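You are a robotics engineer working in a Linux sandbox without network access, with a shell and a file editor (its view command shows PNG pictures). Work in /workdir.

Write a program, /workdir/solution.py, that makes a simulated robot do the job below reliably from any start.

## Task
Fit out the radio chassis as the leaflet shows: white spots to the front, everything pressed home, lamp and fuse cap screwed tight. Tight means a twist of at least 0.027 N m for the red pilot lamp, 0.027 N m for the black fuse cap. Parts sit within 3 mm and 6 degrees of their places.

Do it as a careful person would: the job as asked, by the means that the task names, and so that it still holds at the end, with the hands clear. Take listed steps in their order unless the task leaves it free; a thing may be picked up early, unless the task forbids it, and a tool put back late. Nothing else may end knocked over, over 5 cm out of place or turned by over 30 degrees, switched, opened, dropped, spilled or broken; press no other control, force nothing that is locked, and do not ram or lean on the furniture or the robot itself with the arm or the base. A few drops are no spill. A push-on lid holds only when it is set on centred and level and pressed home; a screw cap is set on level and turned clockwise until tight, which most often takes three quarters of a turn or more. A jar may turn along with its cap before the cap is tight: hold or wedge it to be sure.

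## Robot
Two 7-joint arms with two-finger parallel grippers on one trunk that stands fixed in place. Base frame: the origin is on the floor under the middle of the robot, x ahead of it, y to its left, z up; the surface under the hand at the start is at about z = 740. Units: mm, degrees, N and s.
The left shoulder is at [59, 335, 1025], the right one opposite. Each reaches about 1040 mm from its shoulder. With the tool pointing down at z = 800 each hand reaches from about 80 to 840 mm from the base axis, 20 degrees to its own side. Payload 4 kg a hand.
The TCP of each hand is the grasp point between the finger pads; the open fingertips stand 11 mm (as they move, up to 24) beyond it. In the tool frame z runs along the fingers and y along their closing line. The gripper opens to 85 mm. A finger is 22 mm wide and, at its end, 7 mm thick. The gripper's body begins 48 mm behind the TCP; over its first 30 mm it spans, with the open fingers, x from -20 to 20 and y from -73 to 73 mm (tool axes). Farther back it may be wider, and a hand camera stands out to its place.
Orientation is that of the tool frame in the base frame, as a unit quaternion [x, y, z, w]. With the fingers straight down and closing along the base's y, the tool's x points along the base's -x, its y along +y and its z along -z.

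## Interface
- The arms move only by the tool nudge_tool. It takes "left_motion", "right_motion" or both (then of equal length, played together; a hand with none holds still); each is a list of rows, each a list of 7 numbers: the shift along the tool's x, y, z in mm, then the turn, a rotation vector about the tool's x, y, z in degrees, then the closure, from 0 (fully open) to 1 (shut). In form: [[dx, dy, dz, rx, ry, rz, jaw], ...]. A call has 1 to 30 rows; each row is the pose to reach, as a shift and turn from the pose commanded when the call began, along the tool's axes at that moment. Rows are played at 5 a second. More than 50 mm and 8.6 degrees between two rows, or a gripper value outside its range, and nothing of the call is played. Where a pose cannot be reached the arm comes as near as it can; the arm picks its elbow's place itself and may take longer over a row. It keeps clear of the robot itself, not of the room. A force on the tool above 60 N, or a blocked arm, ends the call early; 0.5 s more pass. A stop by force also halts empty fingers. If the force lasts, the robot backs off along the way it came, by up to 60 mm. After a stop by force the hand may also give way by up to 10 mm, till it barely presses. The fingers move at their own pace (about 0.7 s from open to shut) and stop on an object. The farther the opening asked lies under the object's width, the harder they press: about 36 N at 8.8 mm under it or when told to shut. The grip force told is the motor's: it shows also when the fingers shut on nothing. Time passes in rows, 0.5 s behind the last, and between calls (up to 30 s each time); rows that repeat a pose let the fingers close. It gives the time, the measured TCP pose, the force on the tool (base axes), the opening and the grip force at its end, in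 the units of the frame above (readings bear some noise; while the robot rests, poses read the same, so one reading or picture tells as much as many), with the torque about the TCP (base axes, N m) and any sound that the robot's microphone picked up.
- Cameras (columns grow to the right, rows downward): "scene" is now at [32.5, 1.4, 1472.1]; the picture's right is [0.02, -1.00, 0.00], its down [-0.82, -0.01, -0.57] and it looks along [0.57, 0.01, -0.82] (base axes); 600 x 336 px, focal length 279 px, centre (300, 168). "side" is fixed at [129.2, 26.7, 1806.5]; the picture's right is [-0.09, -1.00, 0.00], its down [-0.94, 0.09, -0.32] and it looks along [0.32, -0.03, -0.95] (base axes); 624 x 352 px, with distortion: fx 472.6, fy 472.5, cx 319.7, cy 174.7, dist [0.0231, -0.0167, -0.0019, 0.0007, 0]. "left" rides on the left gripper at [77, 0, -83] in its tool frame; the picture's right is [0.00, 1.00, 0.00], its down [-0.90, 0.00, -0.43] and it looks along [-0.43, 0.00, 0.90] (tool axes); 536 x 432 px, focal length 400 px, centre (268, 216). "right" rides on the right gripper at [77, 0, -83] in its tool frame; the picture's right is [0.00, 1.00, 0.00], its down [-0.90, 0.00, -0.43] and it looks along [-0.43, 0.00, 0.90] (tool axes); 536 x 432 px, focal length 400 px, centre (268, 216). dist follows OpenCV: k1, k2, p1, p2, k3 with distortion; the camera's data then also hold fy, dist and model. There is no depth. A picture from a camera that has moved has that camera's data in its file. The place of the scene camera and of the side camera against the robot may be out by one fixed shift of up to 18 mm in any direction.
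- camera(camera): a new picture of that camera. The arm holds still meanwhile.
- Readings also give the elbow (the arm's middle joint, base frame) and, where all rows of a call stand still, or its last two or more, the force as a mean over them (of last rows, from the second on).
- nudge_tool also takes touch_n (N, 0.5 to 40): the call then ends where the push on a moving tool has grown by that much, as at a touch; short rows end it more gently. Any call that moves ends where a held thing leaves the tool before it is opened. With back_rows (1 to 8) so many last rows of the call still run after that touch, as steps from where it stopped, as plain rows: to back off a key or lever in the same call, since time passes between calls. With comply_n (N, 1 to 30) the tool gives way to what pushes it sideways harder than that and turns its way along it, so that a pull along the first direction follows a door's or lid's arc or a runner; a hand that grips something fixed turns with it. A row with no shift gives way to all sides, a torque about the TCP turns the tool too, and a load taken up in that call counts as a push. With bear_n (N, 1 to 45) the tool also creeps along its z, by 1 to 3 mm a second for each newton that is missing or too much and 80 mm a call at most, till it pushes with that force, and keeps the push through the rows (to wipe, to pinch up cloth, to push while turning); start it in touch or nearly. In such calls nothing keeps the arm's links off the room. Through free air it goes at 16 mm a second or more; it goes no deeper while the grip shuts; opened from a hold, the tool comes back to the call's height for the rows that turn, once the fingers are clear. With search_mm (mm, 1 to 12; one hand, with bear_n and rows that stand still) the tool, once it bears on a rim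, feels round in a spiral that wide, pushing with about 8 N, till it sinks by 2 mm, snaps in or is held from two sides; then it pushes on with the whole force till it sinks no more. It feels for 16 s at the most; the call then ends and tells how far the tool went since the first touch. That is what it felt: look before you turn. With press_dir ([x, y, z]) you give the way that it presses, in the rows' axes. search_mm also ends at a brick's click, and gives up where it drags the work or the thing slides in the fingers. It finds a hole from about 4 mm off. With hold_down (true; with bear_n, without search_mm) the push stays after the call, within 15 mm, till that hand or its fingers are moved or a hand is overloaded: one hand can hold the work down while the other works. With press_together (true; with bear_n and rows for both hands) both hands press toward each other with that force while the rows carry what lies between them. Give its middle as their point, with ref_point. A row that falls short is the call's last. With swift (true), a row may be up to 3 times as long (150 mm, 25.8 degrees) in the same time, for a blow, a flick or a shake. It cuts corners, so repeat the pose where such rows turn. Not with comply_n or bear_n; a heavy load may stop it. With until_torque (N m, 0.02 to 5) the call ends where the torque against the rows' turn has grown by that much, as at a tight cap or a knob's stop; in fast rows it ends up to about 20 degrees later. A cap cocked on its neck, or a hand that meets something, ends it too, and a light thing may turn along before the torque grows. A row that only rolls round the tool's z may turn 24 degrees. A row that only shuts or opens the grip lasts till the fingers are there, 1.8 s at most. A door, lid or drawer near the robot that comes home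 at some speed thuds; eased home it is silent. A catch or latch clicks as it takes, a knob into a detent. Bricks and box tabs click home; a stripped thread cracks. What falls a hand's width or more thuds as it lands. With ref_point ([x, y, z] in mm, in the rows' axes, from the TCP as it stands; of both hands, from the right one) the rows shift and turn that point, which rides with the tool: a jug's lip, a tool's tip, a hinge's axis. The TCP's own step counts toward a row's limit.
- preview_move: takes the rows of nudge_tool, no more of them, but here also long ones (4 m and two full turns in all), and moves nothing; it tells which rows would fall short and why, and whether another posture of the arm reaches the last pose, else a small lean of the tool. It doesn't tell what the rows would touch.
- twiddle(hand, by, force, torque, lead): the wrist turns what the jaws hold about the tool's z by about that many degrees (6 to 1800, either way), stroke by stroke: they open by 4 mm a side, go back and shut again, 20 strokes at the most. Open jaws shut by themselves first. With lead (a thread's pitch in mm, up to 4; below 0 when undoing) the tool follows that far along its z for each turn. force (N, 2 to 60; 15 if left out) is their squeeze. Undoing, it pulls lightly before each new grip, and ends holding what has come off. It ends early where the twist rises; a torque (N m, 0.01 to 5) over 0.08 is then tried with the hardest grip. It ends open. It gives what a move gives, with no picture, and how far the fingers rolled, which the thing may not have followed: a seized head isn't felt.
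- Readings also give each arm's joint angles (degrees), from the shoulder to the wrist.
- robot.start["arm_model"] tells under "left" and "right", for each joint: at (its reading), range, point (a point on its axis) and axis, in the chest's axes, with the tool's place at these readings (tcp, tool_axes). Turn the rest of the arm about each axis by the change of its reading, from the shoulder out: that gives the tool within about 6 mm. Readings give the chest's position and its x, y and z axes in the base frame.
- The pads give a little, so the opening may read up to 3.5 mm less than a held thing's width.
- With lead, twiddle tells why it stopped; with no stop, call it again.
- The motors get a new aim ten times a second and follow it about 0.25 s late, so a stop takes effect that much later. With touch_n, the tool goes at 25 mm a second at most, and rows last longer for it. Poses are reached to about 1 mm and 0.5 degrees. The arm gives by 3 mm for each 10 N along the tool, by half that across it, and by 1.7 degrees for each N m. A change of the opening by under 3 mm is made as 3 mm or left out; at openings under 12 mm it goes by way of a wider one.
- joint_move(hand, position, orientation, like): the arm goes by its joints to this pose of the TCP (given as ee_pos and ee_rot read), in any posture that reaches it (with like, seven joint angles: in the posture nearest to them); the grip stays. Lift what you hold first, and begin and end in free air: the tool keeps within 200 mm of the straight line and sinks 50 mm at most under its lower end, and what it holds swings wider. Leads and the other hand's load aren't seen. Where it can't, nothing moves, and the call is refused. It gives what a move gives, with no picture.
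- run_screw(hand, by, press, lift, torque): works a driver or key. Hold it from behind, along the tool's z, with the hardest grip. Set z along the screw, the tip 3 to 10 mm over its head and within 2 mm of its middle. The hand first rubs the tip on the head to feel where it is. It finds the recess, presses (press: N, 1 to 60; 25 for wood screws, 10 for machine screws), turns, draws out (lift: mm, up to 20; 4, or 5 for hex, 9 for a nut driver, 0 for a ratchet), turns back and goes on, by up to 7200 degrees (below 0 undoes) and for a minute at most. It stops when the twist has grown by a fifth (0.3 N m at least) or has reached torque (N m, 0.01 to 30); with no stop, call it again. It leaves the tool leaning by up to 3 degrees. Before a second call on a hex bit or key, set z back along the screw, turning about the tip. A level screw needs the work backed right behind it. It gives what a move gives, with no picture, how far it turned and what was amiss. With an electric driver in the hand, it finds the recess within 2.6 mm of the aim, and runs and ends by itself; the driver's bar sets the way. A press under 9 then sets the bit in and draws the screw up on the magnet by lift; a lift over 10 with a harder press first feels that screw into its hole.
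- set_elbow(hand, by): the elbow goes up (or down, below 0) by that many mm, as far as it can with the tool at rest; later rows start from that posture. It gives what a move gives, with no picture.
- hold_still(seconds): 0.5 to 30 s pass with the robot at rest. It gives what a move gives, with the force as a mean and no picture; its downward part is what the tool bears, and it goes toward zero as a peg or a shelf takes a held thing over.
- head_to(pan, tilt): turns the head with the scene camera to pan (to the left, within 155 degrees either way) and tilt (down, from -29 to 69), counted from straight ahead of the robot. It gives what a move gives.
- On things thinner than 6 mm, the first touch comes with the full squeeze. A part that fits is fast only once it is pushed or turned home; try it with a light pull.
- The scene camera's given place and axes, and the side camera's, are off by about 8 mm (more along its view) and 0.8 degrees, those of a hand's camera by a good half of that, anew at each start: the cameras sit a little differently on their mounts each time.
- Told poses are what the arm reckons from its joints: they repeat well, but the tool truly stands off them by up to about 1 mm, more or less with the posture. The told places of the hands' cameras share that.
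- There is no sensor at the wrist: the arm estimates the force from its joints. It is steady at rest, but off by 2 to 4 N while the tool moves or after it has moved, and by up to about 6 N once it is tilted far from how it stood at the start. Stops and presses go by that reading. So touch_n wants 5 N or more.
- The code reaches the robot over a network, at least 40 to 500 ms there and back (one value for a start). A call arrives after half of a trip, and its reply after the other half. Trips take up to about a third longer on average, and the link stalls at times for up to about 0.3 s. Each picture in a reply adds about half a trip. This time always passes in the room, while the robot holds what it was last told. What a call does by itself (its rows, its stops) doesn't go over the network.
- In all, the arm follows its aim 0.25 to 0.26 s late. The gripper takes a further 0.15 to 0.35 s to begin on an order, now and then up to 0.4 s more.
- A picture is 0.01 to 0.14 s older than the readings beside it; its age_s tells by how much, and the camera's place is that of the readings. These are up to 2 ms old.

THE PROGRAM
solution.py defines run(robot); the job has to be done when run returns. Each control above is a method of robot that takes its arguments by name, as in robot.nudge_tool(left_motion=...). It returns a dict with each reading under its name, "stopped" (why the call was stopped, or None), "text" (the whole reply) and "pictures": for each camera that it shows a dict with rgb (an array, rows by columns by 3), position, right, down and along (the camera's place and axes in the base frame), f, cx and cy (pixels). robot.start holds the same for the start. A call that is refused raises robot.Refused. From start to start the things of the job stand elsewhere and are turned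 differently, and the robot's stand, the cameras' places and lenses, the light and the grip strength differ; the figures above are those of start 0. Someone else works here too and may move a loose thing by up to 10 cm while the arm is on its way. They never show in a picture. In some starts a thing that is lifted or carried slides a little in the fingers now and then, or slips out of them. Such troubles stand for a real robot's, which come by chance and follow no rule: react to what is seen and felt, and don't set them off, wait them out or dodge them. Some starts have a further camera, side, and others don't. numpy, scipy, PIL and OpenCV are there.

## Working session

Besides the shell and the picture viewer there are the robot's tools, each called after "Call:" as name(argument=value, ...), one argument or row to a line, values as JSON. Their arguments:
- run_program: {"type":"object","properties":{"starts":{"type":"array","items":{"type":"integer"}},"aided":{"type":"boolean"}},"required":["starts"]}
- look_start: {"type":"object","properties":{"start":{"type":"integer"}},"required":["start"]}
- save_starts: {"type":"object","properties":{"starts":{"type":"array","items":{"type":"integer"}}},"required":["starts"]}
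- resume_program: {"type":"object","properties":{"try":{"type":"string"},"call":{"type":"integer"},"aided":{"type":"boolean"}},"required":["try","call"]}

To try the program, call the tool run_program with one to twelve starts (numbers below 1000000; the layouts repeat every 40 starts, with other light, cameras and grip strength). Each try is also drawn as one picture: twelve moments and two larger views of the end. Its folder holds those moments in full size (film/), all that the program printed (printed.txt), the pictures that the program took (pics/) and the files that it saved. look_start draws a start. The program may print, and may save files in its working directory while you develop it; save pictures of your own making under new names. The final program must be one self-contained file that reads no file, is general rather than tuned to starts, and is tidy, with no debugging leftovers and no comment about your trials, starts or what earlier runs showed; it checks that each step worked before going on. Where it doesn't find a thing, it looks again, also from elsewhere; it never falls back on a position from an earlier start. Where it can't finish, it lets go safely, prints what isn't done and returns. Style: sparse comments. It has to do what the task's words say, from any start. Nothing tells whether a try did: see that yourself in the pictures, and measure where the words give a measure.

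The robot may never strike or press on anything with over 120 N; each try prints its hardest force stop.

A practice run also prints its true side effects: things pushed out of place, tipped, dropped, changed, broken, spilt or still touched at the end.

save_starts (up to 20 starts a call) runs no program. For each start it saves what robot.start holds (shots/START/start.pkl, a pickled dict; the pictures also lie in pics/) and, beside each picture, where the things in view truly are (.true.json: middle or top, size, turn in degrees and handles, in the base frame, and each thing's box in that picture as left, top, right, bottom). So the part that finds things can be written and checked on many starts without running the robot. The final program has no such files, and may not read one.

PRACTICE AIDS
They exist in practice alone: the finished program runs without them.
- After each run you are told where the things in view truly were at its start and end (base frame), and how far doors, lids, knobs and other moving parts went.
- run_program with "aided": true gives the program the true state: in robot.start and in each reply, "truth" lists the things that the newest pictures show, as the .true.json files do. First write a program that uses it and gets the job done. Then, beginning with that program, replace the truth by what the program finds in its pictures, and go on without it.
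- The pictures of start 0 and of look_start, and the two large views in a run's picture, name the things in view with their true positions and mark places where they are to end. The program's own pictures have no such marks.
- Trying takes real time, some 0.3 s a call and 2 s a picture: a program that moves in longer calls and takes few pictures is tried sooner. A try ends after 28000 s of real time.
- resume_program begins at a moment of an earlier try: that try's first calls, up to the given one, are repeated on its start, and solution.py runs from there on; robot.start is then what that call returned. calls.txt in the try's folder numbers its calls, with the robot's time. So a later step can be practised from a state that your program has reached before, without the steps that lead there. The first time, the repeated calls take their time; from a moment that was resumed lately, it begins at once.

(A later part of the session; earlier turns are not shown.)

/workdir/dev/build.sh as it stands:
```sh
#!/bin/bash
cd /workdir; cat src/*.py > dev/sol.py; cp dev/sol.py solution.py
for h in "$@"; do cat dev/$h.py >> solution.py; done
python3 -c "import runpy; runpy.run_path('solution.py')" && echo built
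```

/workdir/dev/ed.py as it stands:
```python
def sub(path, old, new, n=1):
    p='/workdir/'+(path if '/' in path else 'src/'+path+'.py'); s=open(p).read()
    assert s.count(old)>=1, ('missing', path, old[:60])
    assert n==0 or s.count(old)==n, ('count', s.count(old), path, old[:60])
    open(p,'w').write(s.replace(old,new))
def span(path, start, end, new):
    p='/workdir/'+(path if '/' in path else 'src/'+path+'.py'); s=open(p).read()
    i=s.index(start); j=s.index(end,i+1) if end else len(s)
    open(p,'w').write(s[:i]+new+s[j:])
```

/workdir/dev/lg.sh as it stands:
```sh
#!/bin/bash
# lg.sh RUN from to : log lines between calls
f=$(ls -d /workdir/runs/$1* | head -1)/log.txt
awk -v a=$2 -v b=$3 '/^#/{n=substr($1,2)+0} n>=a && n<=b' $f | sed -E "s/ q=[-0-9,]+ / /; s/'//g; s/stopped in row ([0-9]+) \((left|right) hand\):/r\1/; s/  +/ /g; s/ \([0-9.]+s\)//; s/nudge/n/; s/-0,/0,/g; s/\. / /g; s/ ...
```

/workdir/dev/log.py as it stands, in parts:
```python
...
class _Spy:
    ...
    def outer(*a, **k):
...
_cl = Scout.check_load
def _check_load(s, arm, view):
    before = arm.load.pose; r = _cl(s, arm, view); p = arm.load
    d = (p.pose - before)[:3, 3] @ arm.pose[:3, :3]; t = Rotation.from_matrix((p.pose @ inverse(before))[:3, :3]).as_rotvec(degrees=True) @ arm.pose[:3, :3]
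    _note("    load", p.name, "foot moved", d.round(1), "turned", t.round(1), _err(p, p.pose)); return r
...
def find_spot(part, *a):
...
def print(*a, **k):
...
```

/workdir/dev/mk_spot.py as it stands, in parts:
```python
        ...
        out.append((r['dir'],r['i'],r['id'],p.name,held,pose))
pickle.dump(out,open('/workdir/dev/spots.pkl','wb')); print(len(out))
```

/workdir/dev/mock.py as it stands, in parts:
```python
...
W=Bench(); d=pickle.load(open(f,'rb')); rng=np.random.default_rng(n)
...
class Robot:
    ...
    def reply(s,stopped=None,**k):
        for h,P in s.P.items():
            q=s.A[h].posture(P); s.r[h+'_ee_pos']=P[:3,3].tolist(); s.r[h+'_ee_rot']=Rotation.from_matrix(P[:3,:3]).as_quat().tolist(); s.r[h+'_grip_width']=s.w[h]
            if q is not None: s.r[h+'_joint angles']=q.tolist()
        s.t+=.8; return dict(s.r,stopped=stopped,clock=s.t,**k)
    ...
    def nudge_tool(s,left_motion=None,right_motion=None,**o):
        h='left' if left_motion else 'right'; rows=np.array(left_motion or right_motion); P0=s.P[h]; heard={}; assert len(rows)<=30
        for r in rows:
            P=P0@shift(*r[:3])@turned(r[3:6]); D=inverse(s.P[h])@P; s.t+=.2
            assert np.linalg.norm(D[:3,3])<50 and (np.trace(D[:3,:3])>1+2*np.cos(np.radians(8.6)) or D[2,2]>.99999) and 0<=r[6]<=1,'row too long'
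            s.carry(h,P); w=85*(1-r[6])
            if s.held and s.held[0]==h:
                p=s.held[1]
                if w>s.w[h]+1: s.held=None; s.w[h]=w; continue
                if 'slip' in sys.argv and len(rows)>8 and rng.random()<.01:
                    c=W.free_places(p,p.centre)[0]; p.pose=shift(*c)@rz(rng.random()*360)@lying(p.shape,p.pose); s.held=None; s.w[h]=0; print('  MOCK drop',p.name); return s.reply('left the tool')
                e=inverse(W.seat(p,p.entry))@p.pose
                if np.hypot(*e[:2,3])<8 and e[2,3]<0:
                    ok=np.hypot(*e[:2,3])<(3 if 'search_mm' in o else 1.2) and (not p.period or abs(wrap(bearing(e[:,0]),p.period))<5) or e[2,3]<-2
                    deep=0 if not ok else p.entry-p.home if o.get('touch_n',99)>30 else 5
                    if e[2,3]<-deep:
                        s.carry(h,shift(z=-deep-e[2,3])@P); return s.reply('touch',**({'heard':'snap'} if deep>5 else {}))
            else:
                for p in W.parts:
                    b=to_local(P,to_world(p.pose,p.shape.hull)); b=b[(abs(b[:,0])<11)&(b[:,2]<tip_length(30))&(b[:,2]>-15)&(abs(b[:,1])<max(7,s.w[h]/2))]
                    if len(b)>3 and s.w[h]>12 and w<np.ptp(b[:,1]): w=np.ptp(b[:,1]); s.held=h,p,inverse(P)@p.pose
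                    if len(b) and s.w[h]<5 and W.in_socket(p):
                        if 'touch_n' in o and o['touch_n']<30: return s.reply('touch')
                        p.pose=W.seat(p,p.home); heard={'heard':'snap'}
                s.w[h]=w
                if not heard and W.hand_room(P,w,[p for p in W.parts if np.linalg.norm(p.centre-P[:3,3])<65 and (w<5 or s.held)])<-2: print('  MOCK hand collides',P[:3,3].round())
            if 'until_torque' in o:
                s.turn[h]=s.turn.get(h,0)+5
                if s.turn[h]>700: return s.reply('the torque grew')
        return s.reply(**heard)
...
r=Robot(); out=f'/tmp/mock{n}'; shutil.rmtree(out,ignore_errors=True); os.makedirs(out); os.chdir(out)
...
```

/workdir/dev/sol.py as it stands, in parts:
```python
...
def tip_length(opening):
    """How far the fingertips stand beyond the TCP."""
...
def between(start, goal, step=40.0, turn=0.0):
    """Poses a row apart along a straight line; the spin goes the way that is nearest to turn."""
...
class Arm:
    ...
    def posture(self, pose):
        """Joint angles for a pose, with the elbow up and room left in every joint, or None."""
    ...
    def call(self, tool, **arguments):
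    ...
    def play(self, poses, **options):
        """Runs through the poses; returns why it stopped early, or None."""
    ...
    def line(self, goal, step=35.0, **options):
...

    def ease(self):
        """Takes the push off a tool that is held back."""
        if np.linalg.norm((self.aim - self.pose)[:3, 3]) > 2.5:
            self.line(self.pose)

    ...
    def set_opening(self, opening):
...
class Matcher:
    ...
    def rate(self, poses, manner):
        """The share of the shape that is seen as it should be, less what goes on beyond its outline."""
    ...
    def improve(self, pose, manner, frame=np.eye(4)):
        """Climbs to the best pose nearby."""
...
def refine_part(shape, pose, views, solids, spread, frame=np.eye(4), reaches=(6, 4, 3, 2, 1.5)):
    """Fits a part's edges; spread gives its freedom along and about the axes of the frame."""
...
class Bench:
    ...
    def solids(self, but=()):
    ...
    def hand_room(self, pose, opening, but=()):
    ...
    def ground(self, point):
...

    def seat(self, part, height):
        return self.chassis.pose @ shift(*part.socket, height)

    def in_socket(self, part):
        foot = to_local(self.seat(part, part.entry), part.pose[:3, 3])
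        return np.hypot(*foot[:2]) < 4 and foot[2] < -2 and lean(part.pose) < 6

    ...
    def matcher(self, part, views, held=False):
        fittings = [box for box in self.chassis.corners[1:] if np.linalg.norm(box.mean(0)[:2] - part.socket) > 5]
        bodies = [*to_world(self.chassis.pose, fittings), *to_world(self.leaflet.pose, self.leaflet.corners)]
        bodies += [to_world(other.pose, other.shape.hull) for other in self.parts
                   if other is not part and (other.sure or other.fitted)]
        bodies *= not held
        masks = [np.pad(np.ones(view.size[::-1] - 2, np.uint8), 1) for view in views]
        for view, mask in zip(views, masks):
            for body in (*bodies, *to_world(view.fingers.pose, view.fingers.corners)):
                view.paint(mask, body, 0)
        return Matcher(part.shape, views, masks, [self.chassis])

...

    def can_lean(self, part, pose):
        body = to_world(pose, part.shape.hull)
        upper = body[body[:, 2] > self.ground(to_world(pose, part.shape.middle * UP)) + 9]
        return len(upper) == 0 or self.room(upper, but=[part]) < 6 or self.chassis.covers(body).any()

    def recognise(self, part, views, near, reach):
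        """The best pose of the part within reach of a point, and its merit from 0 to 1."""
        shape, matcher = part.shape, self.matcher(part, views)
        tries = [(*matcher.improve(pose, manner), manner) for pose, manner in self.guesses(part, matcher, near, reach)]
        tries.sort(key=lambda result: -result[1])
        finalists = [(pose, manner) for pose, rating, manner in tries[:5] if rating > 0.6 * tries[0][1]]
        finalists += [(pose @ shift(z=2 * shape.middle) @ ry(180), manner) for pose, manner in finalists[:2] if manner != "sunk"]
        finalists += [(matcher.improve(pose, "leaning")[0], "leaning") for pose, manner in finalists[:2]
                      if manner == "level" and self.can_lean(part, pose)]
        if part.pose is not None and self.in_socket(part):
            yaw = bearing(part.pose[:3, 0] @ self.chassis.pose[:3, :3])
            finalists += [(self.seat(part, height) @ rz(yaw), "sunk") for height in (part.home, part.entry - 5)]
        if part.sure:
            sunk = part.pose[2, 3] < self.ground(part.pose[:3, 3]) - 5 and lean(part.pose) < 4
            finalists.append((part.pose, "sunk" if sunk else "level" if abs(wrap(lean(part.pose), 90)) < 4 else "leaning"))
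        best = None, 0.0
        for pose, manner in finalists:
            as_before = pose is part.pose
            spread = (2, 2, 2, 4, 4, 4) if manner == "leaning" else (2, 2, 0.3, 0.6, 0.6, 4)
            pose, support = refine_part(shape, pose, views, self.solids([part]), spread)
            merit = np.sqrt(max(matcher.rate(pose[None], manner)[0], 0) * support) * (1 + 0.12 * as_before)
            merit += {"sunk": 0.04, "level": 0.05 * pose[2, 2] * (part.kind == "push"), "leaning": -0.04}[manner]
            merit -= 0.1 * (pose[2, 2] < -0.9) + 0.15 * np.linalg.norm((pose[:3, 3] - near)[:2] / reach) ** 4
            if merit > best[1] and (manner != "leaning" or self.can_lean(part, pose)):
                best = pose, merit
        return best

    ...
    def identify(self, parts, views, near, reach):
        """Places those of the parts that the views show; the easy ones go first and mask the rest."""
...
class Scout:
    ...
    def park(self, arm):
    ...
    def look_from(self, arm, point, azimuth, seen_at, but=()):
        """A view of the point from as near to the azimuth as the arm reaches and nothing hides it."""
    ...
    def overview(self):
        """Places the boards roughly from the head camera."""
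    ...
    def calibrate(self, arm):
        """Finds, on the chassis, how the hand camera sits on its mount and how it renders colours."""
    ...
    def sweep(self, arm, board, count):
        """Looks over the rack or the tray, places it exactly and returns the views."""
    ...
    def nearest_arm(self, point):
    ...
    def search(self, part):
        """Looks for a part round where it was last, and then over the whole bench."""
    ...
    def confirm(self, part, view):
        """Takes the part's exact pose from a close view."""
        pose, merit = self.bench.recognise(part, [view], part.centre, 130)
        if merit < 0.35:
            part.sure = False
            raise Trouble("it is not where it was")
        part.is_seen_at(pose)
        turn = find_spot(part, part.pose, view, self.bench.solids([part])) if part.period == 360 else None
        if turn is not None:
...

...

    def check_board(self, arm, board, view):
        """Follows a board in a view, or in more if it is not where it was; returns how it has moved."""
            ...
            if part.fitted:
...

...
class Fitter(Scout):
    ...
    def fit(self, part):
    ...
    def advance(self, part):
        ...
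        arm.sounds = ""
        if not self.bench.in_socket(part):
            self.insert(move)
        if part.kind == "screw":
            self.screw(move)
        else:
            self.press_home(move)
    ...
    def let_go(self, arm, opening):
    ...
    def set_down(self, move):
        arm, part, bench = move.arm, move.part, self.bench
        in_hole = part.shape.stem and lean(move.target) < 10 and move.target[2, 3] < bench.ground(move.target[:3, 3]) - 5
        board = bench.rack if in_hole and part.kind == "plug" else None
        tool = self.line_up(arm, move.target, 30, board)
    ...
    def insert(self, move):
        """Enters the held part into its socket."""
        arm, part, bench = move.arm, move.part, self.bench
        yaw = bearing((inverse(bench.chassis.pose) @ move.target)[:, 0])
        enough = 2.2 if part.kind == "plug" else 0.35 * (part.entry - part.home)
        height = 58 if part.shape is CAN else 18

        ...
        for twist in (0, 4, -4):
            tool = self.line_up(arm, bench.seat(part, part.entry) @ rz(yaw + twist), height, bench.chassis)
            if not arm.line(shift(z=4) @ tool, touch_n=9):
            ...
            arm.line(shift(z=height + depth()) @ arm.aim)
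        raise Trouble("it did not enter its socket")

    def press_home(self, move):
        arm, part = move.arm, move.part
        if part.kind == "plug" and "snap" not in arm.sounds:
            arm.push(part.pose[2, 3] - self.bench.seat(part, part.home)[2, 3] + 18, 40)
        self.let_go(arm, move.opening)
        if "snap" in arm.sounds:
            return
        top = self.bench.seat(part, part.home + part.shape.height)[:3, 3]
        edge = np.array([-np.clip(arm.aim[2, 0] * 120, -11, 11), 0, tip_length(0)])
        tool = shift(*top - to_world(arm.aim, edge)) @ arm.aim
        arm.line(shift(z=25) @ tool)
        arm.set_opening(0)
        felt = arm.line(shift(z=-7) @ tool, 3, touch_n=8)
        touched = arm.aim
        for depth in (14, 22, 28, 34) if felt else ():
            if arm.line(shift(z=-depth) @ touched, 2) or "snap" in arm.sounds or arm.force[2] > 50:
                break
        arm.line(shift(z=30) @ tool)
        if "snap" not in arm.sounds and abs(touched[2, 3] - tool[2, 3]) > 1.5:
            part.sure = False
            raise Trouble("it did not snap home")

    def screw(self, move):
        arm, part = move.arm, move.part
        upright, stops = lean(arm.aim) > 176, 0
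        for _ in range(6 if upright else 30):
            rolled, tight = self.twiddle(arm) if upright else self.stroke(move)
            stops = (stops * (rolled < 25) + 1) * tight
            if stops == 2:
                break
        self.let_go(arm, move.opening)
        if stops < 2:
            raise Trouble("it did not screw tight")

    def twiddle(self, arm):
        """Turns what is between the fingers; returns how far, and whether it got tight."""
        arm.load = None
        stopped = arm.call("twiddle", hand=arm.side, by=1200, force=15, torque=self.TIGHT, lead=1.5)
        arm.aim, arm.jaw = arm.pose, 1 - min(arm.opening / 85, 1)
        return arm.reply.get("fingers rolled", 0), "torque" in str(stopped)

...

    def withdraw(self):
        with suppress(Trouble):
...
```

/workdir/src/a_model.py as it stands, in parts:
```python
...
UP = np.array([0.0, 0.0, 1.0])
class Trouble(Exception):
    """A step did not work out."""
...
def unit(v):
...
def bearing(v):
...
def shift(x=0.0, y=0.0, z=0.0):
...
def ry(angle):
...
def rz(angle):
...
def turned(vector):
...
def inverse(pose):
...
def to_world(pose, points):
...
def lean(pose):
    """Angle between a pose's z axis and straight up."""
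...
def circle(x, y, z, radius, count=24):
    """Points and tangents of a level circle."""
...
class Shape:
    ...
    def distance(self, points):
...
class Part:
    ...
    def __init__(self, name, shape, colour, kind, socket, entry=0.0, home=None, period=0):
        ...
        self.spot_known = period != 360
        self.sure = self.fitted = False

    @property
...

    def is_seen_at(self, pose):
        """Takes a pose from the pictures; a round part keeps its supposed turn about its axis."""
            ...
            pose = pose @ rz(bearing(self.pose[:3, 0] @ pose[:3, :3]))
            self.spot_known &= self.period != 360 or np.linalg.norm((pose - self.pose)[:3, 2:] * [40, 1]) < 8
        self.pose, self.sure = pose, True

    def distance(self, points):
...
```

```bash
cd /workdir && cat > dev/ins.py <<'E'
"""One line for each move: what the contact calls did."""
import sys,re,glob
g=lambda k,l:[float(x) for x in re.search(' '+k+r'=([-0-9.,]+)',l)[1].split(',')]
for f in sorted(sum([glob.glob(f'/workdir/runs/{a}*/log.txt') for a in sys.argv[1:]],[])):
    print(f.split('/')[-2]); out='';z0=None;prev=None;head=''
    for l in open(f):
        if l.startswith('    plan') or l.startswith('!!'):
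            if out: print(' ',head,out)
            out='';z0=None
            if l.startswith('!!'): print('  ',l.strip()[:80])
            else: m=re.search(r'plan (.*) ([A-Z]{3,}) (\w)',l); head=f'{m[1][-11:]} {m[2][0]}{m[3]}' if m else 'NONE'
        elif l[0]=='#' and ' p=' in l:
            p=g('p',l); k=re.search(r"touch_n': (\d+)",l); k='t'+k[1] if k else 'S' if 'search_mm' in l else ''
            if k=='t13': z0=[prev[0],prev[1],prev[2]-4]; out+=f" {l.split()[0]}"
            F=g('F',l)
            if z0 and (k not in('','t9') or 'snap' in l or F[2]>20):
                out+=f" {k}:{z0[2]-p[2]:.1f}"+(f"({p[0]-z0[0]:.0f},{p[1]-z0[1]:.0f})" if k=='S' else '')+(f"[{F[0]:.0f},{F[1]:.0f},{F[2]:.0f}]" if F[2]>10 else '')+'*'*('snap' in l)
            prev=p
E
python3 dev/ins.py 014 | grep -v '!!' | cut -c1-210
```

```text
014_start120
  pilot lamp Fr  #63 t13:5.0
  fuse cap Fr  #79 t13:4.1
  tuning knob Fr  #96 t13:11.5[-1,-3,12] t8:-5.3 :-3.9[-5,-3,19]*
  volume knob Fr  #116 t13:2.3 S:10.7(-0,-1) t8:-5.1 :-4.6[-7,-5,22] :-3.6[-8,-8,35]*
  tone knob Fr  #137 t13:1.1 S:10.1(-1,-0) t8:-5.1 :-3.6[-4,-5,24]*
  capacitor Fl  #161 t13:9.1 t40:14.2[-4,5,25]*
  crystal Fl  #197 t13:1.5 S:7.5(1,-2) t40:7.8[-9,8,28] t8:-14.2 :-13.9[-8,8,31] :-13.7[-10,11,40] :-13.5[-12,14,48]
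  blue coil Fl  #275 t13:8.3 t40:14.4[-8,6,26]*
  yellow coil Fl  #338 t13:7.7 t40:13.7[-8,6,28]*
  green coil Fl  #356 t13:7.1 t40:13.1[-10,7,33]*
   green coil Fr  #373 t13:5.9 t8:-29.7 :-28.0[-2,-3,19]*
  yellow coil Fr  #392 t13:6.7 t8:-30.9 :-29.0[-6,-5,30]*
  e blue coil Fr  #413 t13:6.4 t8:-29.4 :-27.5[-8,-5,34]*
  clear valve Fl  #436 t13:7.0 t40:13.5[-8,5,23]*
  grey valve Fl  #488 t13:2.5 S:4.5(-1,1) t40:5.4[-5,6,37] t8:-43.2 :-43.2[-3,1,26] :-43.1[-2,1,34] :-43.1[-2,1,40]
  gold valve Fl  #538 t13:-0.5 S:8.5(3,0) t40:13.2[-10,6,25]*
  red valve Fl  #557 t13:7.4 t40:13.1[-8,3,27]*
  grey valve Fr  #729 t13:-1.7 S:3.0(7,0) t40:10.3[-9,-5,37] t8:-36.4 :-36.4[-6,-4,30] :-36.3[-8,-5,39] :-36.3[-10,-7,48]
014_start122
  pilot lamp Fr  #60 t13:4.9
  fuse cap Fr  #76 t13:5.9
  tuning knob Fr  #92 t13:2.0 S:11.0(1,-1) t8:-4.7 :-4.3[-5,-4,30] :-3.5[-8,-6,44]*
  volume knob Fr  #115 t13:5.2 t8:7.4
  volume knob Fr  #176 t13:12.1 t8:-5.7 :-4.0[-0,-3,26]*
  tone knob Fr  #196 t13:11.2 t8:-2.9 :-1.7[-4,-4,24]*
  capacitor Fl  #248 t13:0.6 S:0.6(3,0) #255 t13:1.2 S:1.0(2,-4) #263 t13:1.1 S:1.2(3,0)
  capacitor Fl  #294 t13:0.7 S:0.7(4,1) #302 t13:1.5 S:1.4(0,-3) #310 t13:0.9 S:1.0(-0,-4)
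  capacitor Fl  #341 t13:0.4 S:0.5(1,-4) #349 t13:1.6 S:1.6(3,2) #357 t13:0.7 S:0.8(4,1)
  crystal Fr  #417 t13:5.1 t40:11.0[-7,-4,24]*
  capacitor Fl  #441 t13:1.3 S:1.3(4,0) #448 t13:0.9 S:0.8(1,-4) #456 t13:-0.2 S:-0.3(1,-3)
  capacitor Fl  #487 t13:0.9 S:1.0(2,1) #495 t13:0.5 S:0.5(4,1) #503 t13:1.1 S:1.2(3,1)
  capacitor Fl  #549 t13:8.7 t40:9.4[-5,7,27] t8:-26.8 :-26.4[1,7,27] :-26.3[2,8,32] :-26.0[3,9,39]
  capacitor Fl  #617 t13:8.1 t40:9.7[-7,5,29] t8:-27.6 :-27.2[-3,6,28] :-27.1[-4,7,35] :-27.2[-7,9,42]
  blue coil Fl  #660 t13:6.5 t40:13.0[-8,7,26]*
  yellow coil Fl  #678 t13:5.8 t40:10.4[-7,8,35] t8:-23.8 :-23.9[-4,7,24] :-23.5[-7,10,36] :-23.1[-7,11,44] :-23.0[-11,14,54]
  green coil Fl  #721 t13:6.9 t40:9.4[-6,6,34] t8:-24.5 :-24.3[-3,5,24] :-24.1[-5,8,38] :-24.0[-6,10,46] :-19.9[-2,2,12]*
   green coil Fr  #748 t13:6.7 t8:-29.3 :-27.4[-2,-4,26]*
  yellow coil Fr  #767 t13:6.4 t8:-28.1 :-27.1[-0,-2,23] :-26.2[-4,-6,36]*
  e blue coil Fr  #787 t13:7.1[-3,1,11] t8:-29.1 :-27.2[-4,-5,32]*
  clear valve Fl  #861 t13:3.8 t40:5.8[-6,-3,33] t8:-28.2
  grey valve Fl  #927 t13:0.3 S:8.0(-1,3) t40:14.0[-5,-0,26]*
  gold valve Fl  #967 t13:1.6 S:6.7(2,-4) t40:9.0 t8:-33.8 :-33.1[-1,2,23] :-32.6[-3,4,37] :-32.5[-6,6,47] :-32.4[-8,9,58]
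  red valve Fl  #1043 t13:1.7 S:8.9(1,0) t40:12.3[-6,4,36] t8:-37.3 :-32.2[-0,2,19]*
014_start123
  pilot lamp Fr  #61 t13:5.7
  fuse cap Fr  #79 t13:4.1
  tuning knob Fr  #101 t13:11.1[-2,-3,13] t8:-4.9 :-4.5[-5,-5,24] :-4.3[-6,-8,36] :-3.7[-9,-11,44]*
  volume knob Fr  #123 t13:10.9 t8:-4.9 :-4.1[-3,-5,25] :-3.3[-6,-8,36]*
  tone knob Fr  #144 t13:10.4 t8:-6.0 :-5.5[-5,-6,27] :-4.4[-10,-9,39]*
  capacitor Fl  #177 t13:8.5 t40:14.9[-3,5,24]*
  crystal Fl  #246 t13:5.7 t40:11.6[-6,6,27]*
  blue coil Fl  #277 t13:9.7 t40:13.9[-6,6,27]*
  yellow coil Fl  #316 t13:0.7 S:3.1(5,-1) t40:7.9[-8,3,41] t8:-24.3 :-24.1[-6,1,23] :-24.0[-9,3,36] :-23.9[-11,6,46] :-23.8[-15,6,56]
  green coil Fl  #357 t13:2.3 S:2.1(-1,4) #365 t13:2.2 S:2.9(2,0)[-6,-3,11] #373 t13:7.5 t40:13.7[-8,6,27]*
   green coil Fr  #390 t13:6.3[-4,-4,11] t8:-30.0 :-28.2[-6,-8,29]*
  yellow coil Fr  #411 t13:7.8 t8:-30.1 :-28.5[-5,-6,18]*
  e blue coil Fr  #430 t13:6.6[-2,-3,12] t8:-29.7 :-27.9[-10,-6,30]*
  clear valve Fl  #491 t13:-4.0 S:0.3(-5,-0) #499 t13:-3.5 S:-1.1(1,5)[-3,-6,11] #507 t13:-2.1 S:4.4(-0,-1) t40:11.6[0,3,25]*
  grey valve Fl  #557 t13:0.8 S:1.3(1,-4) #565 t13:0.9 S:0.9(4,1) #572 t13:-0.4 S:0.1(3,2)[-1,2,12]
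  grey valve Fl  #603 t13:0.0 S:0.2(4,3) #610 t13:0.7 S:0.9(-4,2) #618 t13:-0.9 S:-0.5(4,2)
  grey valve Fl  #648 t13:0.2 S:0.4(-1,3) #656 t13:0.6 S:1.2(-4,2) #664 t13:0.0 S:0.2(-4,4)
  gold valve Fl  #704 t13:7.1 t40:8.4[-6,5,34] t8:-36.2 :-27.9[0,-1,19]*
  red valve Fl  #737 t13:6.0 t40:11.9[-8,3,30]*
  grey valve Fl  #760 t13:-0.2 S:0.0(1,-6) #768 t13:0.1 S:0.8(3,4) #779 t13:19.3 t40:19.4[-2,-0,19] t8:-11.3
```

```bash
cd /workdir && for r in runs/014*; do awk '/    plan /{n=$2 $3} /touch_n.: 8/ && /w=0.0/{match($0,/p=[-0-9.,]+/); split(substr($0,RSTART+2,RLENGTH-2),a,","); printf "%s %s", n, a[3]; f=1; next} f && /snap/{match($0,/p=[-0-9.,]+/); split(substr($0,RSTART+2,RLENGTH-2),a,","); printf ">%s", a[3]} /    plan /&&f{printf "; "; f=0}' $r/log.txt; echo; done; python3 -c "
import sys; sys.path.insert(0,'dev')
from sol import *
print(tip_length(0))"; dev/lg.sh 014_start122 108 122
```

```text
tuningknob 841.1>839.7; volumeknob 841.7>840.2; toneknob 841.3>839.8; crystalFIT 854.5>; crystalFIT 851.0>847.8; canover 883.2>881.5; canover 883.4>881.5; canover 883.4>881.5; greyvalve 921.3>; greyvalve 917.4>; 
tuningknob 841.0>839.8; volumeknob 835.1>; volumeknob 840.0>838.3; toneknob 841.4>840.2; capacitorFIT 891.3>; capacitorFIT 882.2>; yellowcoil 873.5>; greencoil 873.3>868.7; canover 883.3>881.4; canover 883.4>881.5; canover 883.4>881.5; clearvalve 911.3>; goldvalve 906.8>; redvalve 904.7>899.6; 
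tuningknob 841.1>839.9; volumeknob 841.6>840.0; toneknob 841.5>839.9; yellowcoil 876.0>; canover 883.4>881.6; canover 883.3>881.7; canover 883.3>881.5; goldvalve 909.3>901.0; greyvalve 905.6>; 
23.98791853428736
#108 t=340 r n5 p=471.8,-103.2,853.9 a=0,0,61 w=25.6 F=1,-1,-1 
#109 PIC29 right
 load volume knob foot moved [-5.6 -0.1 5.2] turned [-0.2 -7.8 0.1] err=[-1.5 -4.2 -4.9] tilt=8/0 yaw=16/-62.0
 board chassis [-0.1 0.1] 0.1 support=0.93 n=59
#110 t=342 r n3 p=472.2,-102.1,860.0 a=7,-4,62 w=25.6 F=1,-1,-1 
#111 PIC30 right
 load volume knob foot moved [ 0.1 -0 -0 ] turned [ 0 -0.9 0 ] err=[-1.5 -3.1 -5.2] tilt=1/8 yaw=17/-61.0
 board chassis [0.2 0.1] -0.02 support=0.94 n=71
#112 t=343 r n1 p=472.3,-102.4,860.2 a=8,-4,61 w=25.6 F=0,-2,-1 
#113 t=344 r n1 {touch_n: 9} p=472.2,-102.3,846.0 a=8,-4,61 w=25.6 F=2,0,-1 
#114 t=345 r n1 p=472.2,-103.5,846.5 a=8,-4,61 w=25.6 F=1,-1,-0 
#115 t=348 r n15 {touch_n: 13} p=472.1,-103.4,837.3 a=8,-4,61 w=25.6 F=1,0,-0 r12 TOUCH 
#116 t=350 r n1 p=472.1,-103.4,837.3 a=8,-4,61 w=37.2 F=1,0,-1 
#117 t=351 r n3 p=471.7,-103.4,887.3 a=8,-4,61 w=37.2 F=2,0,-0 
#118 t=352 r n1 p=474.4,-97.3,866.4 a=8,-4,61 w=37.2 F=2,0,-1 
#119 t=353 r n1 p=474.3,-97.3,866.4 a=8,-4,62 w=0.0 F=2,0,-1 
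#120 t=356 r n11 {touch_n: 8} p=474.5,-97.9,835.1 a=8,-4,62 w=0.0 F=1,-2,2 
#121 t=357 r n2 p=474.3,-97.4,872.0 a=8,-4,62 w=0.0 F=1,0,-2 
!! volume knob: it did not snap home
#122 t=359 r n1 p=474.3,-97.3,871.8 a=8,-4,62 w=20.0 F=1,0,-2 
```

```bash
cd /workdir && python3 - <<'E'
import sys; sys.path.insert(0,'/workdir/dev')
from ed import *
# arm: feedforward push
sub('b_arm','''    def ease(self):''','''    def bear(self, pose, point, force, sway=0.0):
        """Pushes straight down at a point, with the tool at the pose; sway is the radius of a wiggle.

        The arm gives at its wrist, elbow and shoulder, so it is aimed beyond the pose by as much.
        """
        push, elbow = -force * UP, np.array(self.reply[self.side + "_elbow"])
        hinge = unit(np.cross(elbow - self.shoulder, to_world(pose, -self.hand * UP) - elbow))
        for pivot, give in ((pose[:3, 3], 1.7 * np.eye(3)), (elbow, 0.042 * np.outer(hinge, hinge)),
                            (self.shoulder, 0.065 * np.eye(3))):
            pose = shift(*pivot) @ turned(give @ np.cross(point - pivot, push) / 1000) @ shift(*-pivot) @ pose
        pose = shift(*0.15 * (push + push @ pose[:3, 2] * pose[:3, 2])) @ pose
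        poses = between(self.aim, pose, 2.2)
        poses += [shift(*offset) @ pose for offset in circle(0, 0, 0, sway, 8)[0] if sway] * 2
        return self.play(poses + [pose])

    def ease(self):''')
# part
sub('a_model','''        self.sure = self.fitted = False
''','''        self.sides = itertools.cycle((0, 120, -120, 60, -60, 180))
        self.sure = self.fitted = False
''')
# recognise
span('e_bench','''        if part.sure:
            sunk =''','''            merit += {"sunk"''','''        if part.sure:
            manner = self.manner(part)
            finalists += [(part.pose, manner), (matcher.improve(part.pose, manner)[0], manner)]
        best = None, 0.0
        for pose, manner in finalists:
            spread = (2, 2, 2, 4, 4, 4) if manner == "leaning" else (2, 2, 0.3, 0.6, 0.6, 4)
            pose, support = refine_part(shape, pose, views, self.solids([part]), spread)
            merit = np.sqrt(max(matcher.rate(pose[None], manner)[0], 0) * support)
            merit += min(1.2 * merit, 0.18) * (part.sure and part.is_near(pose))
''')
sub('e_bench','''    def can_lean(self''','''    def manner(self, part):
        tilt = lean(part.pose)
        if tilt < 4 and part.pose[2, 3] < self.ground(part.pose[:3, 3]) - 5:
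            return "sunk"
        return "level" if min(tilt, abs(tilt - part.shape.recline), 180 - tilt) < 4 else "leaning"

    def can_lean(self''')
sub('a_model','''            self.spot_known &= self.period != 360 or np.linalg.norm((pose - self.pose)[:3, 2:] * [40, 1]) < 8
''','''            self.spot_known &= self.period != 360 or self.is_near(pose)
''')
sub('a_model','''    def is_seen_at(self''','''    def is_near(self, pose):
        return np.linalg.norm((pose - self.pose)[:3, 2:] * [40, 1]) < 10

    def is_seen_at(self''')
span('g_scout','''        turn = find_spot(part, part.pose, view, self.bench''','''    def check_board''','''        if part.period == 360 and lean(part.pose) < 11:
            turn = find_spot(part, part.pose, view, self.bench.solids([part]))
            if turn is not None:
                part.pose, part.spot_known = part.pose @ rz(turn), True

    def look_for_spot(self, part):
        arm, front = self.nearest_arm(part.centre), bearing(-self.bench.rack.pose[:3, 1])
        for side in itertools.islice(part.sides, 6):
            self.confirm(part, self.look_from(arm, to_world(part.pose, 25 * UP), front + side, (-40, 0, 135), [part]))
            if part.spot_known or lean(part.pose) > 11:
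                return
        raise Trouble("its white spot is not to be seen")

    @staticmethod
    def check_load(arm, view):
        """Corrects the grasp where the view clearly shows that the part has slid or turned in the fingers."""
        part = arm.load
        plumb = arm.pose @ ry(bearing(-arm.pose[2, 2::-2]))
        still = refine_part(part.shape, part.pose, [view], [], (0.5, 0.3, 0.8, 0.3, 0.5, 0.5), plumb, (4, 3, 2, 1.5))
        fits = [refine_part(part.shape, shift(z=-drop) @ part.pose, [view], [], (1, 0.3, 4, 0.3, 3, 1), plumb,
                            (10, 7, 5, 3, 2, 1.5)) for drop in (0, 4, 8, 13, 19, 26)]

        def slide(pose):
            return np.linalg.norm((pose - part.pose)[:3, 3])

        seen, support = max(still, *fits, key=lambda fit: fit[1] - slide(fit[0]) / 200)
        if slide(seen) > 2.5 and support > max(still[1] + 0.12, 0.38):
            part.pose = seen
        turn = find_spot(part, seen, view, [], 25) if part.period == 360 and part.spot_known else None
        if turn is not None and abs(turn) > 4:
            part.pose = part.pose @ rz(turn)
        arm.grasp = inverse(part.pose) @ arm.pose

''')
sub('h_fit','''        in_hole = part.shape.stem and lean(move.target) < 10 and move.target[2, 3] < bench.ground(move.target[:3, 3]) - 5
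''','''        in_hole = lean(move.target) < 10 and move.target[2, 3] < bench.ground(move.target[:3, 3]) - 5
''')
sub('h_fit','''        enough = 2.2 if part.kind == "plug" else 0.35 * (part.entry - part.home)
''','''        enough = (0.55 if part.kind == "push" else 0.35) * (part.entry - part.home)
''')
sub('h_fit','''        raise Trouble("it did not enter its socket")''','''        part.spot_known = part.period != 360
        raise Trouble("it did not enter its socket")''')
sub('h_fit','''        if not self.bench.in_socket(part):
            self.insert(move)
        if part.kind == "screw":''','''        if not self.bench.in_socket(part):
            self.insert(move)
        elif part.kind == "screw":
            self.stroke(move, -1)
        if part.kind == "screw":''')
span('h_fit','''    def press_home''','''    def withdraw''','''    def press_home(self, move):
        """Pushes an entered part in, a plug first by its sides and then, as the others, from above."""
        arm, part = move.arm, move.part
        home = self.bench.seat(part, part.home, part.pose)
        for sway in (0, 3.5) if part.kind == "plug" else ():
            if "snap" not in arm.sounds:
                arm.bear(home @ arm.grasp, home[:3, 3], 27, sway)
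        self.let_go(arm, move.opening)
        if "snap" in arm.sounds:
            return
        tool = self.feel_top(move)
        for force, sway in ((26, 0), (38, 0), (46, 3), (52, 0)):
            if "snap" not in arm.sounds and arm.force[2] < 50:
                arm.bear(tool, home[:3, 3], force, sway)
        proud = arm.pose[2, 3] - tool[2, 3]
        arm.ease()
        arm.line(shift(z=35) @ tool)
        if "snap" not in arm.sounds and proud > 0.9:
            raise Trouble("it did not snap home")

    def feel_top(self, move):
        """Feels with shut fingers how deep a part is in its socket; returns the tool's pose on it when home."""
        arm, part, bench = move.arm, move.part, self.bench
        top = bench.seat(part, part.home + part.shape.height)[:3, 3]
        edge = np.array([-np.clip(arm.aim[2, 0] * 120, -11, 11), 0, tip_length(0)])
        tool = shift(*top - to_world(arm.aim, edge)) @ arm.aim
        arm.line(shift(z=25) @ tool)
        arm.set_opening(0)
        arm.line(shift(z=-8) @ tool, 3, touch_n=8)
        proud = arm.pose[2, 3] - tool[2, 3]
        part.pose, part.sure = bench.seat(part, part.home + max(proud, 0), part.pose), True
        if proud < -2.5 or not bench.in_socket(part):
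            part.sure, part.spot_known = False, part.period != 360
            raise Trouble("it is not in its socket")
        return tool

    def screw(self, move):
        """Turns a part in till the twist has been felt twice at the same place."""
        arm, part = move.arm, move.part
        upright, stops = lean(arm.aim) > 175, 0
        for _ in range(6 if upright else 24):
            if not upright and not stops:
                self.stroke(move, 1)
            arm.load = None
            stopped = arm.call("twiddle", hand=arm.side, by=1200 if upright else 15, force=15, torque=self.TIGHT,
                               lead=1.5)
            arm.aim, arm.jaw = arm.pose, 1 - min(arm.opening / 85, 1)
            stops = (stops * (arm.reply.get("fingers rolled", 0) < 25) + 1) * ("torque" in str(stopped))
            if stops == 2:
                break
        self.let_go(arm, move.opening)
        tool = self.feel_top(move)
        arm.line(shift(z=35) @ tool)
        if stops < 2 or part.pose[2, 3] > self.bench.chassis.top + part.home + 1.8:
            raise Trouble("it did not screw tight")

    def stroke(self, move, way):
        """One swing of the whole hand about a screw, with a light grip; way 1 tightens and -1 undoes."""
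        arm = move.arm
        axis = shift(*self.bench.seat(move.part, 0)[:3, 3])

        def swing(step):
            poses = (axis @ rz(step * i) @ inverse(axis) @ arm.aim for i in range(1, 21))
            arm.play(list(itertools.takewhile(
                lambda pose: arm.posture(pose) is not None and abs(arm.posture(pose)[6]) < 140
                and self.bench.hand_room(pose, move.opening, [move.part]) > 1, poses)))

        arm.load = None
        arm.set_opening(move.opening)
        swing(5 * way)
        arm.set_opening(move.width - 2.5)
        swing(-5 * way)

''')
span('e_bench','''    def seat(self''','''    def in_socket''','''    def seat(self, part, height, like=None):
        """The part's pose at a height in its socket, facing front or turned like a given pose."""
        yaw = 0 if like is None else bearing(like[:3, 0] @ self.chassis.pose[:3, :3])
        return self.chassis.pose @ shift(*part.socket, height) @ rz(yaw)

''')
span('e_bench','''            yaw = bearing(part.pose[:3, 0] @ self.chassis''','''        if part.sure:
            manner''','''            finalists += [(self.seat(part, height, part.pose), "sunk") for height in (part.home, part.entry - 5)]
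''')
sub('h_fit','''        yaw = bearing((inverse(bench.chassis.pose) @ move.target)[:, 0])
''','')
sub('h_fit','bench.seat(part, part.entry) @ rz(yaw + twist)','bench.seat(part, part.entry, move.target) @ rz(twist)')
sub('dev/log.py','r = _cl(s, arm, view)','r = _cl(arm, view)')
sub('dev/mock.py',"""            if q is not None: s.r[h+'_joint angles']=q.tolist()""","""            if q is not None: s.r[h+'_joint angles']=q.tolist(); a=s.A[h]; s.r[h+'_elbow']=to_world(shift(*a.shoulder)@rz(-a.sign*q[0])@ry(q[1]),a.upper*UP)""")
E
cat > dev/screws.py <<'E'


# ---- dev hook: only the first step
def _work(self):
    b = self.bench
    for arm in self.arms: self.park(arm)
    self.overview(); self.calibrate(self.right)
    b.identify([p for p in b.parts if p.kind != "plug"], self.sweep(self.right, b.tray, 3), b.tray.pose[:3, 3], 260)
    self.fit(b.steps[0][1])
Fitter.work = _work
E
dev/build.sh log; time python3 dev/mock.py 3 | tail -20
```

```text
built
tuning knob: it did not enter its socket
volume knob: it is not in its socket
volume knob: the fingers did not close on it
volume knob: the fingers did not close on it
tone knob: it is not in its socket
tone knob: the fingers did not close on it
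tone knob: the fingers did not close on it
tuning knob: it did not enter its socket
tuning knob: it did not enter its socket
tuning knob: it did not enter its socket
volume knob: the fingers did not close on it
volume knob: the fingers did not close on it
volume knob: the fingers did not close on it
tone knob: the fingers did not close on it
tone knob: the fingers did not close on it
tone knob: the fingers did not close on it
Stopping: a step of the leaflet could not be finished.
Not done: tuning knob, volume knob, tone knob, capacitor, crystal, blue coil, yellow coil, green coil, can over the green coil, can over the yellow coil, can over the blue coil, clear valve, grey valve, gold valve, red valve.
real 258 cpu 258 pics 212
sim 1211
real	4m18.382s
user	4m16.480s
sys	0m1.316s
```

```bash
cd /workdir && python3 - <<'E'
import sys; sys.path.insert(0,'/workdir/dev')
from ed import *
sub('dev/mock.py',">30 else 5",">30 else 7")
sub('dev/mock.py',"if len(b) and s.w[h]<5 and W.in_socket(p):","if s.w[h]<5 and W.in_socket(p) and p.distance(to_world(P,[[0,0,24],[9,0,24],[-9,0,24]])).min()<0:\n                        s.P[h]=shift(z=to_world(p.pose,UP*p.shape.height)[2]-to_world(P,[[9,0,24],[-9,0,24]])[:,2].min())@P")
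sub('dev/mock.py',"p.pose=W.seat(p,p.home); heard={'heard':'snap'}","p.pose=W.seat(p,p.home); return s.reply(heard='snap')")
E
time python3 dev/mock.py 3 | tail -20; grep -E "load|plan" /tmp/mock3/log.txt | cut -c1-110 | head -20
```

```text
tone knob: it is not in its socket
tone knob: the fingers did not close on it
tone knob: the fingers did not close on it
volume knob: it is not in its socket
volume knob: the fingers did not close on it
volume knob: the fingers did not close on it
  MOCK hand collides [474.   9. 830.]
tone knob: it is not in its socket
tone knob: the fingers did not close on it
tone knob: the fingers did not close on it
volume knob: the fingers did not close on it
volume knob: the fingers did not close on it
volume knob: the fingers did not close on it
tone knob: the fingers did not close on it
tone knob: the fingers did not close on it
tone knob: the fingers did not close on it
Stopping: a step of the leaflet could not be finished.
Not done: volume knob, tone knob, capacitor, crystal, blue coil, yellow coil, green coil, can over the green coil, can over the yellow coil, can over the blue coil, clear valve, grey valve, gold valve, red valve.
real 174 cpu 172 pics 98
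sim 610
    plan pilot lamp FIT right cost=7 w=16/28 tips=[-0.  0. 13.] from [ 551. -292.  786.][  -0.   -0. -140.] to
    load pilot lamp foot moved [0. 0. 0.] turned [0. 0. 0.] 
    plan fuse cap FIT right cost=5 w=18/30 tips=[-0.  0. 13.] from [ 575. -368.  786.][   0.   -0. -103.] to [
    load fuse cap foot moved [0. 0. 0.] turned [0. 0. 0.] 
    plan tuning knob FIT right cost=6 w=37/49 tips=[-0. -0.  3.] from [ 486. -353.  785.][ -0.   0. -83.] to [
    load tuning knob foot moved [0. 0. 0.] turned [0. 0. 0.] 
    plan volume knob FIT right cost=4 w=25/37 tips=[-0. -0.  3.] from [ 509. -430.  786.][  0.  -0. -39.] to [
    load volume knob foot moved [0. 0. 0.] turned [0. 0. 0.] 
    plan volume knob FIT left cost=3 w=25/37 tips=[0. 0. 3.] from [475.  52. 825.][   0.   -0. -171.] to [475.
    plan volume knob FIT left cost=2 w=25/37 tips=[ 0. -0.  3.] from [475.  52. 825.][-0.  0. 69.] to [475.  5
    plan tone knob FIT right cost=9 w=25/37 tips=[-0.  0.  3.] from [ 463. -276.  786.][-0. -0. 91.] to [484. 
    load tone knob foot moved [0. 0. 0.] turned [0. 0. 0.] 
    plan tone knob FIT right cost=5 w=25/37 tips=[0. 0. 3.] from [559. -85. 821.][ -0.  -0. -51.] to [484.  -3
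    plan tone knob FIT right cost=4 w=25/37 tips=[0. 0. 3.] from [565. -92. 821.][ -0.  -0. -36.] to [484.  -3
    plan tone knob FIT right cost=6 w=25/37 tips=[ 0. -0.  3.] from [625. -41. 821.][ -0.  -0. -96.] to [484. 
    plan tone knob FIT right cost=4 w=25/37 tips=[ 0. -0.  3.] from [624. -49. 821.][  0.  -0. -96.] to [484. 
    plan volume knob FIT left cost=3 w=25/37 tips=[ 0. -0.  3.] from [474.  52. 825.][-0. -0. 99.] to [475.  5
    plan volume knob FIT left cost=4 w=25/37 tips=[0. 0. 3.] from [544.  53. 821.][   0.    0. -141.] to [475.
    plan volume knob FIT left cost=3 w=25/37 tips=[0. 0. 3.] from [537.  47. 821.][   0.   -0. -141.] to [475.
    plan volume knob DRAG left cost=37 w=0/32 tips=[ 1. -1. 12.] from [616.  19. 819.][ -0.   0. -24.] to [660
real	2m54.100s
user	2m51.662s
sys	0m0.827s
```

```bash
cd /workdir && grep -B8 -m1 "not in its socket" /tmp/mock3/log.txt | cut -c1-130; grep "recognise.*knob" /tmp/mock3/log.txt | cut -c1-100 | sed -n 5,16p
```

```text
#108 t=156 r nudge1  p=475.1,52.1,854.9 a=0,0,9 w=25.5 F=0,0,0 q=43,45,0,75,-0,60,-34   
#109 t=157 r nudge1 {'touch_n': 9} p=475.1,52.1,840.9 a=0,0,9 w=25.5 F=0,0,0 q=43,46,0,76,-0,58,-34   
#110 t=161 r nudge15 {'touch_n': 13} p=475.1,52.1,818.9 a=0,0,9 w=25.5 F=0,0,0 q=43,48,0,77,-0,55,-34   
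#111 t=162 r nudge1  p=475.1,52.1,818.9 a=0,0,9 w=37.2 F=0,0,0 q=43,48,0,77,-0,55,-34   
#112 t=163 r nudge3  p=475.2,52.1,868.9 a=0,0,9 w=37.2 F=0,0,0 q=43,44,0,74,-0,62,-34   
#113 t=164 r nudge1  p=475.0,52.1,865.0 a=0,0,9 w=37.2 F=0,0,0 q=43,44,0,74,-0,61,-34   
#114 t=165 r nudge1  p=475.0,52.1,865.0 a=0,0,9 w=0.0 F=0,0,0 q=43,44,0,74,-0,61,-34   
#115 t=168 r nudge11 {'touch_n': 8} p=475.0,52.1,832.0 a=0,0,9 w=0.0 F=0,0,0 q=43,47,0,76,-0,57,-34   
!! volume knob: it is not in its socket
    recognise volume knob n=1 merit=1.03 at=[ 509. -430.  759.] lean=0  (0.1s)
    recognise volume knob n=3 merit=0.50 at=[475.  52. 798.] lean=0  (0.6s)
    recognise volume knob n=3 merit=0.51 at=[475.  52. 798.] lean=0  (0.6s)
    recognise tone knob n=1 merit=1.03 at=[ 463. -276.  759.] lean=0  (0.1s)
    recognise volume knob n=3 merit=0.61 at=[475.  52. 798.] lean=0  (0.7s)
    recognise tone knob n=3 merit=0.50 at=[559. -85. 794.] lean=0  (0.6s)
    recognise tone knob n=1 merit=0.76 at=[565. -92. 794.] lean=0  (0.2s)
    recognise tone knob n=1 merit=0.81 at=[567. -91. 794.] lean=0  (0.2s)
    recognise tone knob n=3 merit=0.57 at=[625. -41. 794.] lean=0  (0.5s)
    recognise tone knob n=1 merit=0.79 at=[624. -49. 794.] lean=0  (0.2s)
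    recognise tone knob n=1 merit=0.84 at=[624. -50. 794.] lean=0  (0.2s)
    recognise volume knob n=3 merit=0.55 at=[544.  53. 794.] lean=0  (0.6s)
```

```bash
cd /workdir && python3 - <<'E'
import sys; sys.path.insert(0,'/workdir/dev')
from ed import *
sub('dev/mock.py',"                e=inverse(W.seat","""                for o2 in W.parts:
                    if o2.shape is p.shape and np.linalg.norm((W.seat(o2,o2.entry)-p.pose)[:3,3])<9: o2.socket,p.socket=p.socket,o2.socket
                e=inverse(W.seat""")
sub('e_bench','''        bodies = [*to_world(self.chassis.pose, fittings), *to_world(self.leaflet.pose, self.leaflet.corners)]
''','''        fittings += [circle(x, y, 0, r, 8)[0] for x, y, r, _ in self.chassis.discs if part.kind != "plug"]
        bodies = [*to_world(self.chassis.pose, fittings), *to_world(self.leaflet.pose, self.leaflet.corners)]
''')
E
dev/build.sh log; (timeout 500 python3 dev/mock.py 3 | tail -20) & (sleep 5; timeout 500 python3 dev/mock.py 22 | tail); wait
```

```text
built
  MOCK hand collides [ 500. -119.  816.]
crystal: it is not in its socket
crystal: it is nowhere to be seen
crystal: it is nowhere to be seen
crystal: it is nowhere to be seen
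Stopping: a step of the leaflet could not be finished.
Not done: crystal, blue coil, yellow coil, green coil, can over the green coil, can over the yellow coil, can over the blue coil, clear valve, grey valve, gold valve, red valve.
real 49 cpu 49 pics 110
sim 502
crystal: the fingers did not close on it
crystal: the fingers did not close on it
crystal: the fingers did not close on it
crystal: the fingers did not close on it
crystal: the fingers did not close on it
crystal: the fingers did not close on it
Stopping: a step of the leaflet could not be finished.
Not done: crystal, blue coil, yellow coil, green coil, can over the green coil, can over the yellow coil, can over the blue coil, clear valve, grey valve, gold valve, red valve.
real 68 cpu 68 pics 72
sim 542
```

```bash
cd /workdir && sed -i 's/if deep>5 else/if deep>7 else/' dev/mock.py; grep -B22 -m1 "not in its socket" /tmp/mock3/log.txt | cut -c1-130 | head -16; grep -E "crystal" /tmp/mock22/log.txt | cut -c1-140 | head -8; cat dev/t_find.py
```

```text
    plan crystal FIT left cost=9 w=23/35 tips=[ 0. -0. 14.] from [468. 286. 786.][ 0. -0. 89.] to [ 505. -123.  821.][-0. -0.  9.]
#161 t=242 l nudge1  p=467.7,286.3,836.0 a=0,-0,89 w=35.4 F=0,0,0 q=7,30,0,110,0,39,-96   
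#162 PIC39 left
    recognise crystal n=1 merit=0.77 at=[468. 287. 748.] lean=0  (0.1s)
#163 t=243 l nudge1  p=467.7,286.5,836.0 a=0,-0,89 w=35.4 F=0,0,0 q=7,30,0,110,0,39,-96   
#164 t=244 l nudge2 {'touch_n': 9} p=467.8,286.5,786.0 a=0,-0,89 w=35.4 F=0,0,0 q=7,36,0,113,0,31,-96   
#165 t=245 l nudge1  p=467.8,286.5,786.0 a=0,-0,89 w=23.6 F=0,0,0 q=7,36,0,113,0,31,-96   
#166 t=247 l nudge3  p=467.8,286.5,821.0 a=0,-0,89 w=23.6 F=0,0,0 q=7,32,0,111,0,37,-96   
#167 t=251 l nudge15  p=504.6,-123.4,850.0 a=0,0,9 w=23.6 F=0,0,0 q=46,55,0,55,-0,70,-55   
#168 PIC40 left
    load crystal foot moved [0. 0. 0.] turned [0. 0. 0.] 
    board chassis [0. 0.] 0.01 support=0.96 n=48
#169 t=252 l nudge1  p=504.7,-123.4,850.0 a=0,0,9 w=23.6 F=0,0,0 q=46,55,0,55,-0,70,-55   
#170 t=253 l nudge1 {'touch_n': 9} p=504.7,-123.4,836.0 a=0,0,9 w=23.6 F=0,0,0 q=46,56,0,56,-0,68,-55   
#171 t=256 l nudge14 {'touch_n': 13} p=504.7,-123.4,815.0 a=0,0,9 w=23.6 F=0,0,0 q=46,57,0,57,-0,66,-55   
#172 t=259 l nudge9  p=500.0,-118.6,798.9 a=1,1,9 w=23.6 F=0,0,0 q=46,58,0,58,-0,66,-55   
    recognise crystal n=6 merit=0.76 at=[512. 548. 750.] lean=90  (0.4s)
    plan crystal STAND left cost=227 w=23/35 tips=[-0. -1. 29.] from [493. 508. 768.][  34.  -17. -116.] to [571. 265. 792.][-40. -34. -50.]
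    recognise crystal n=1 merit=0.85 at=[512. 548. 750.] lean=90  (0.1s)
    load crystal foot moved [0. 0. 0.] turned [0. 0. 0.] 
    plan crystal FIT right cost=74 w=19/31 tips=[ 0. -0. 37.] from [578. 247. 808.][ 10. -11.  40.] to [774. -88. 843.][  2. -15.   8.] (0.9
    recognise crystal n=1 merit=0.84 at=[583. 252. 748.] lean=0  (0.1s)
!! crystal: the fingers did not close on it
    recognise crystal n=3 merit=0.57 at=[582. 252. 748.] lean=0  (0.3s)
from lib import *
for run in [r for r in RUNS if len(sys.argv)<2 or r[-2:] in sys.argv[1:]]:
    b,V,T=survey(run); P={p.name:p for p in b.parts}; t=time.time(); line=run[-2:]+str(to_local(b.leaflet.pose,b.chassis.pose[:3,3])[:2].round())
    for i in [*range(7,13),*range(23,26)]: b.add_table(V[i])
    b.identify([p for p in b.parts if p.kind=='plug'],[V[i] for i in range(7,13)],b.rack.pose[:3,3],400)
    b.identify([p for p in b.parts if p.kind!='plug'],[V[i] for i in range(23,26)],b.tray.pose[:3,3],260)
    for p in b.parts:
        if p.pose is None: line+=f' {p.name}:NONE'; continue
        c=to_world(p.pose,UP*p.shape.height/2)
        tt=[(np.linalg.norm(c-x['centre']),abs(lean(p.pose)-x['tilt'])) for x in T if x['name'] in NM and P[NM[x['name']]].shape is p.shape]
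        e=min(tt) if tt else (0,0)
        if e[0]>2.5 or e[1]>6: line+=f" {p.name}[{e[0]:.0f},{e[1]:.0f}]"
    print(line,round(time.time()-t,1))
    pickle.dump(dict(poses=[t.pose for t in (*b.boards,b.leaflet,*b.parts)],table=b.table),open(run+'/bench.pkl','wb'))
```

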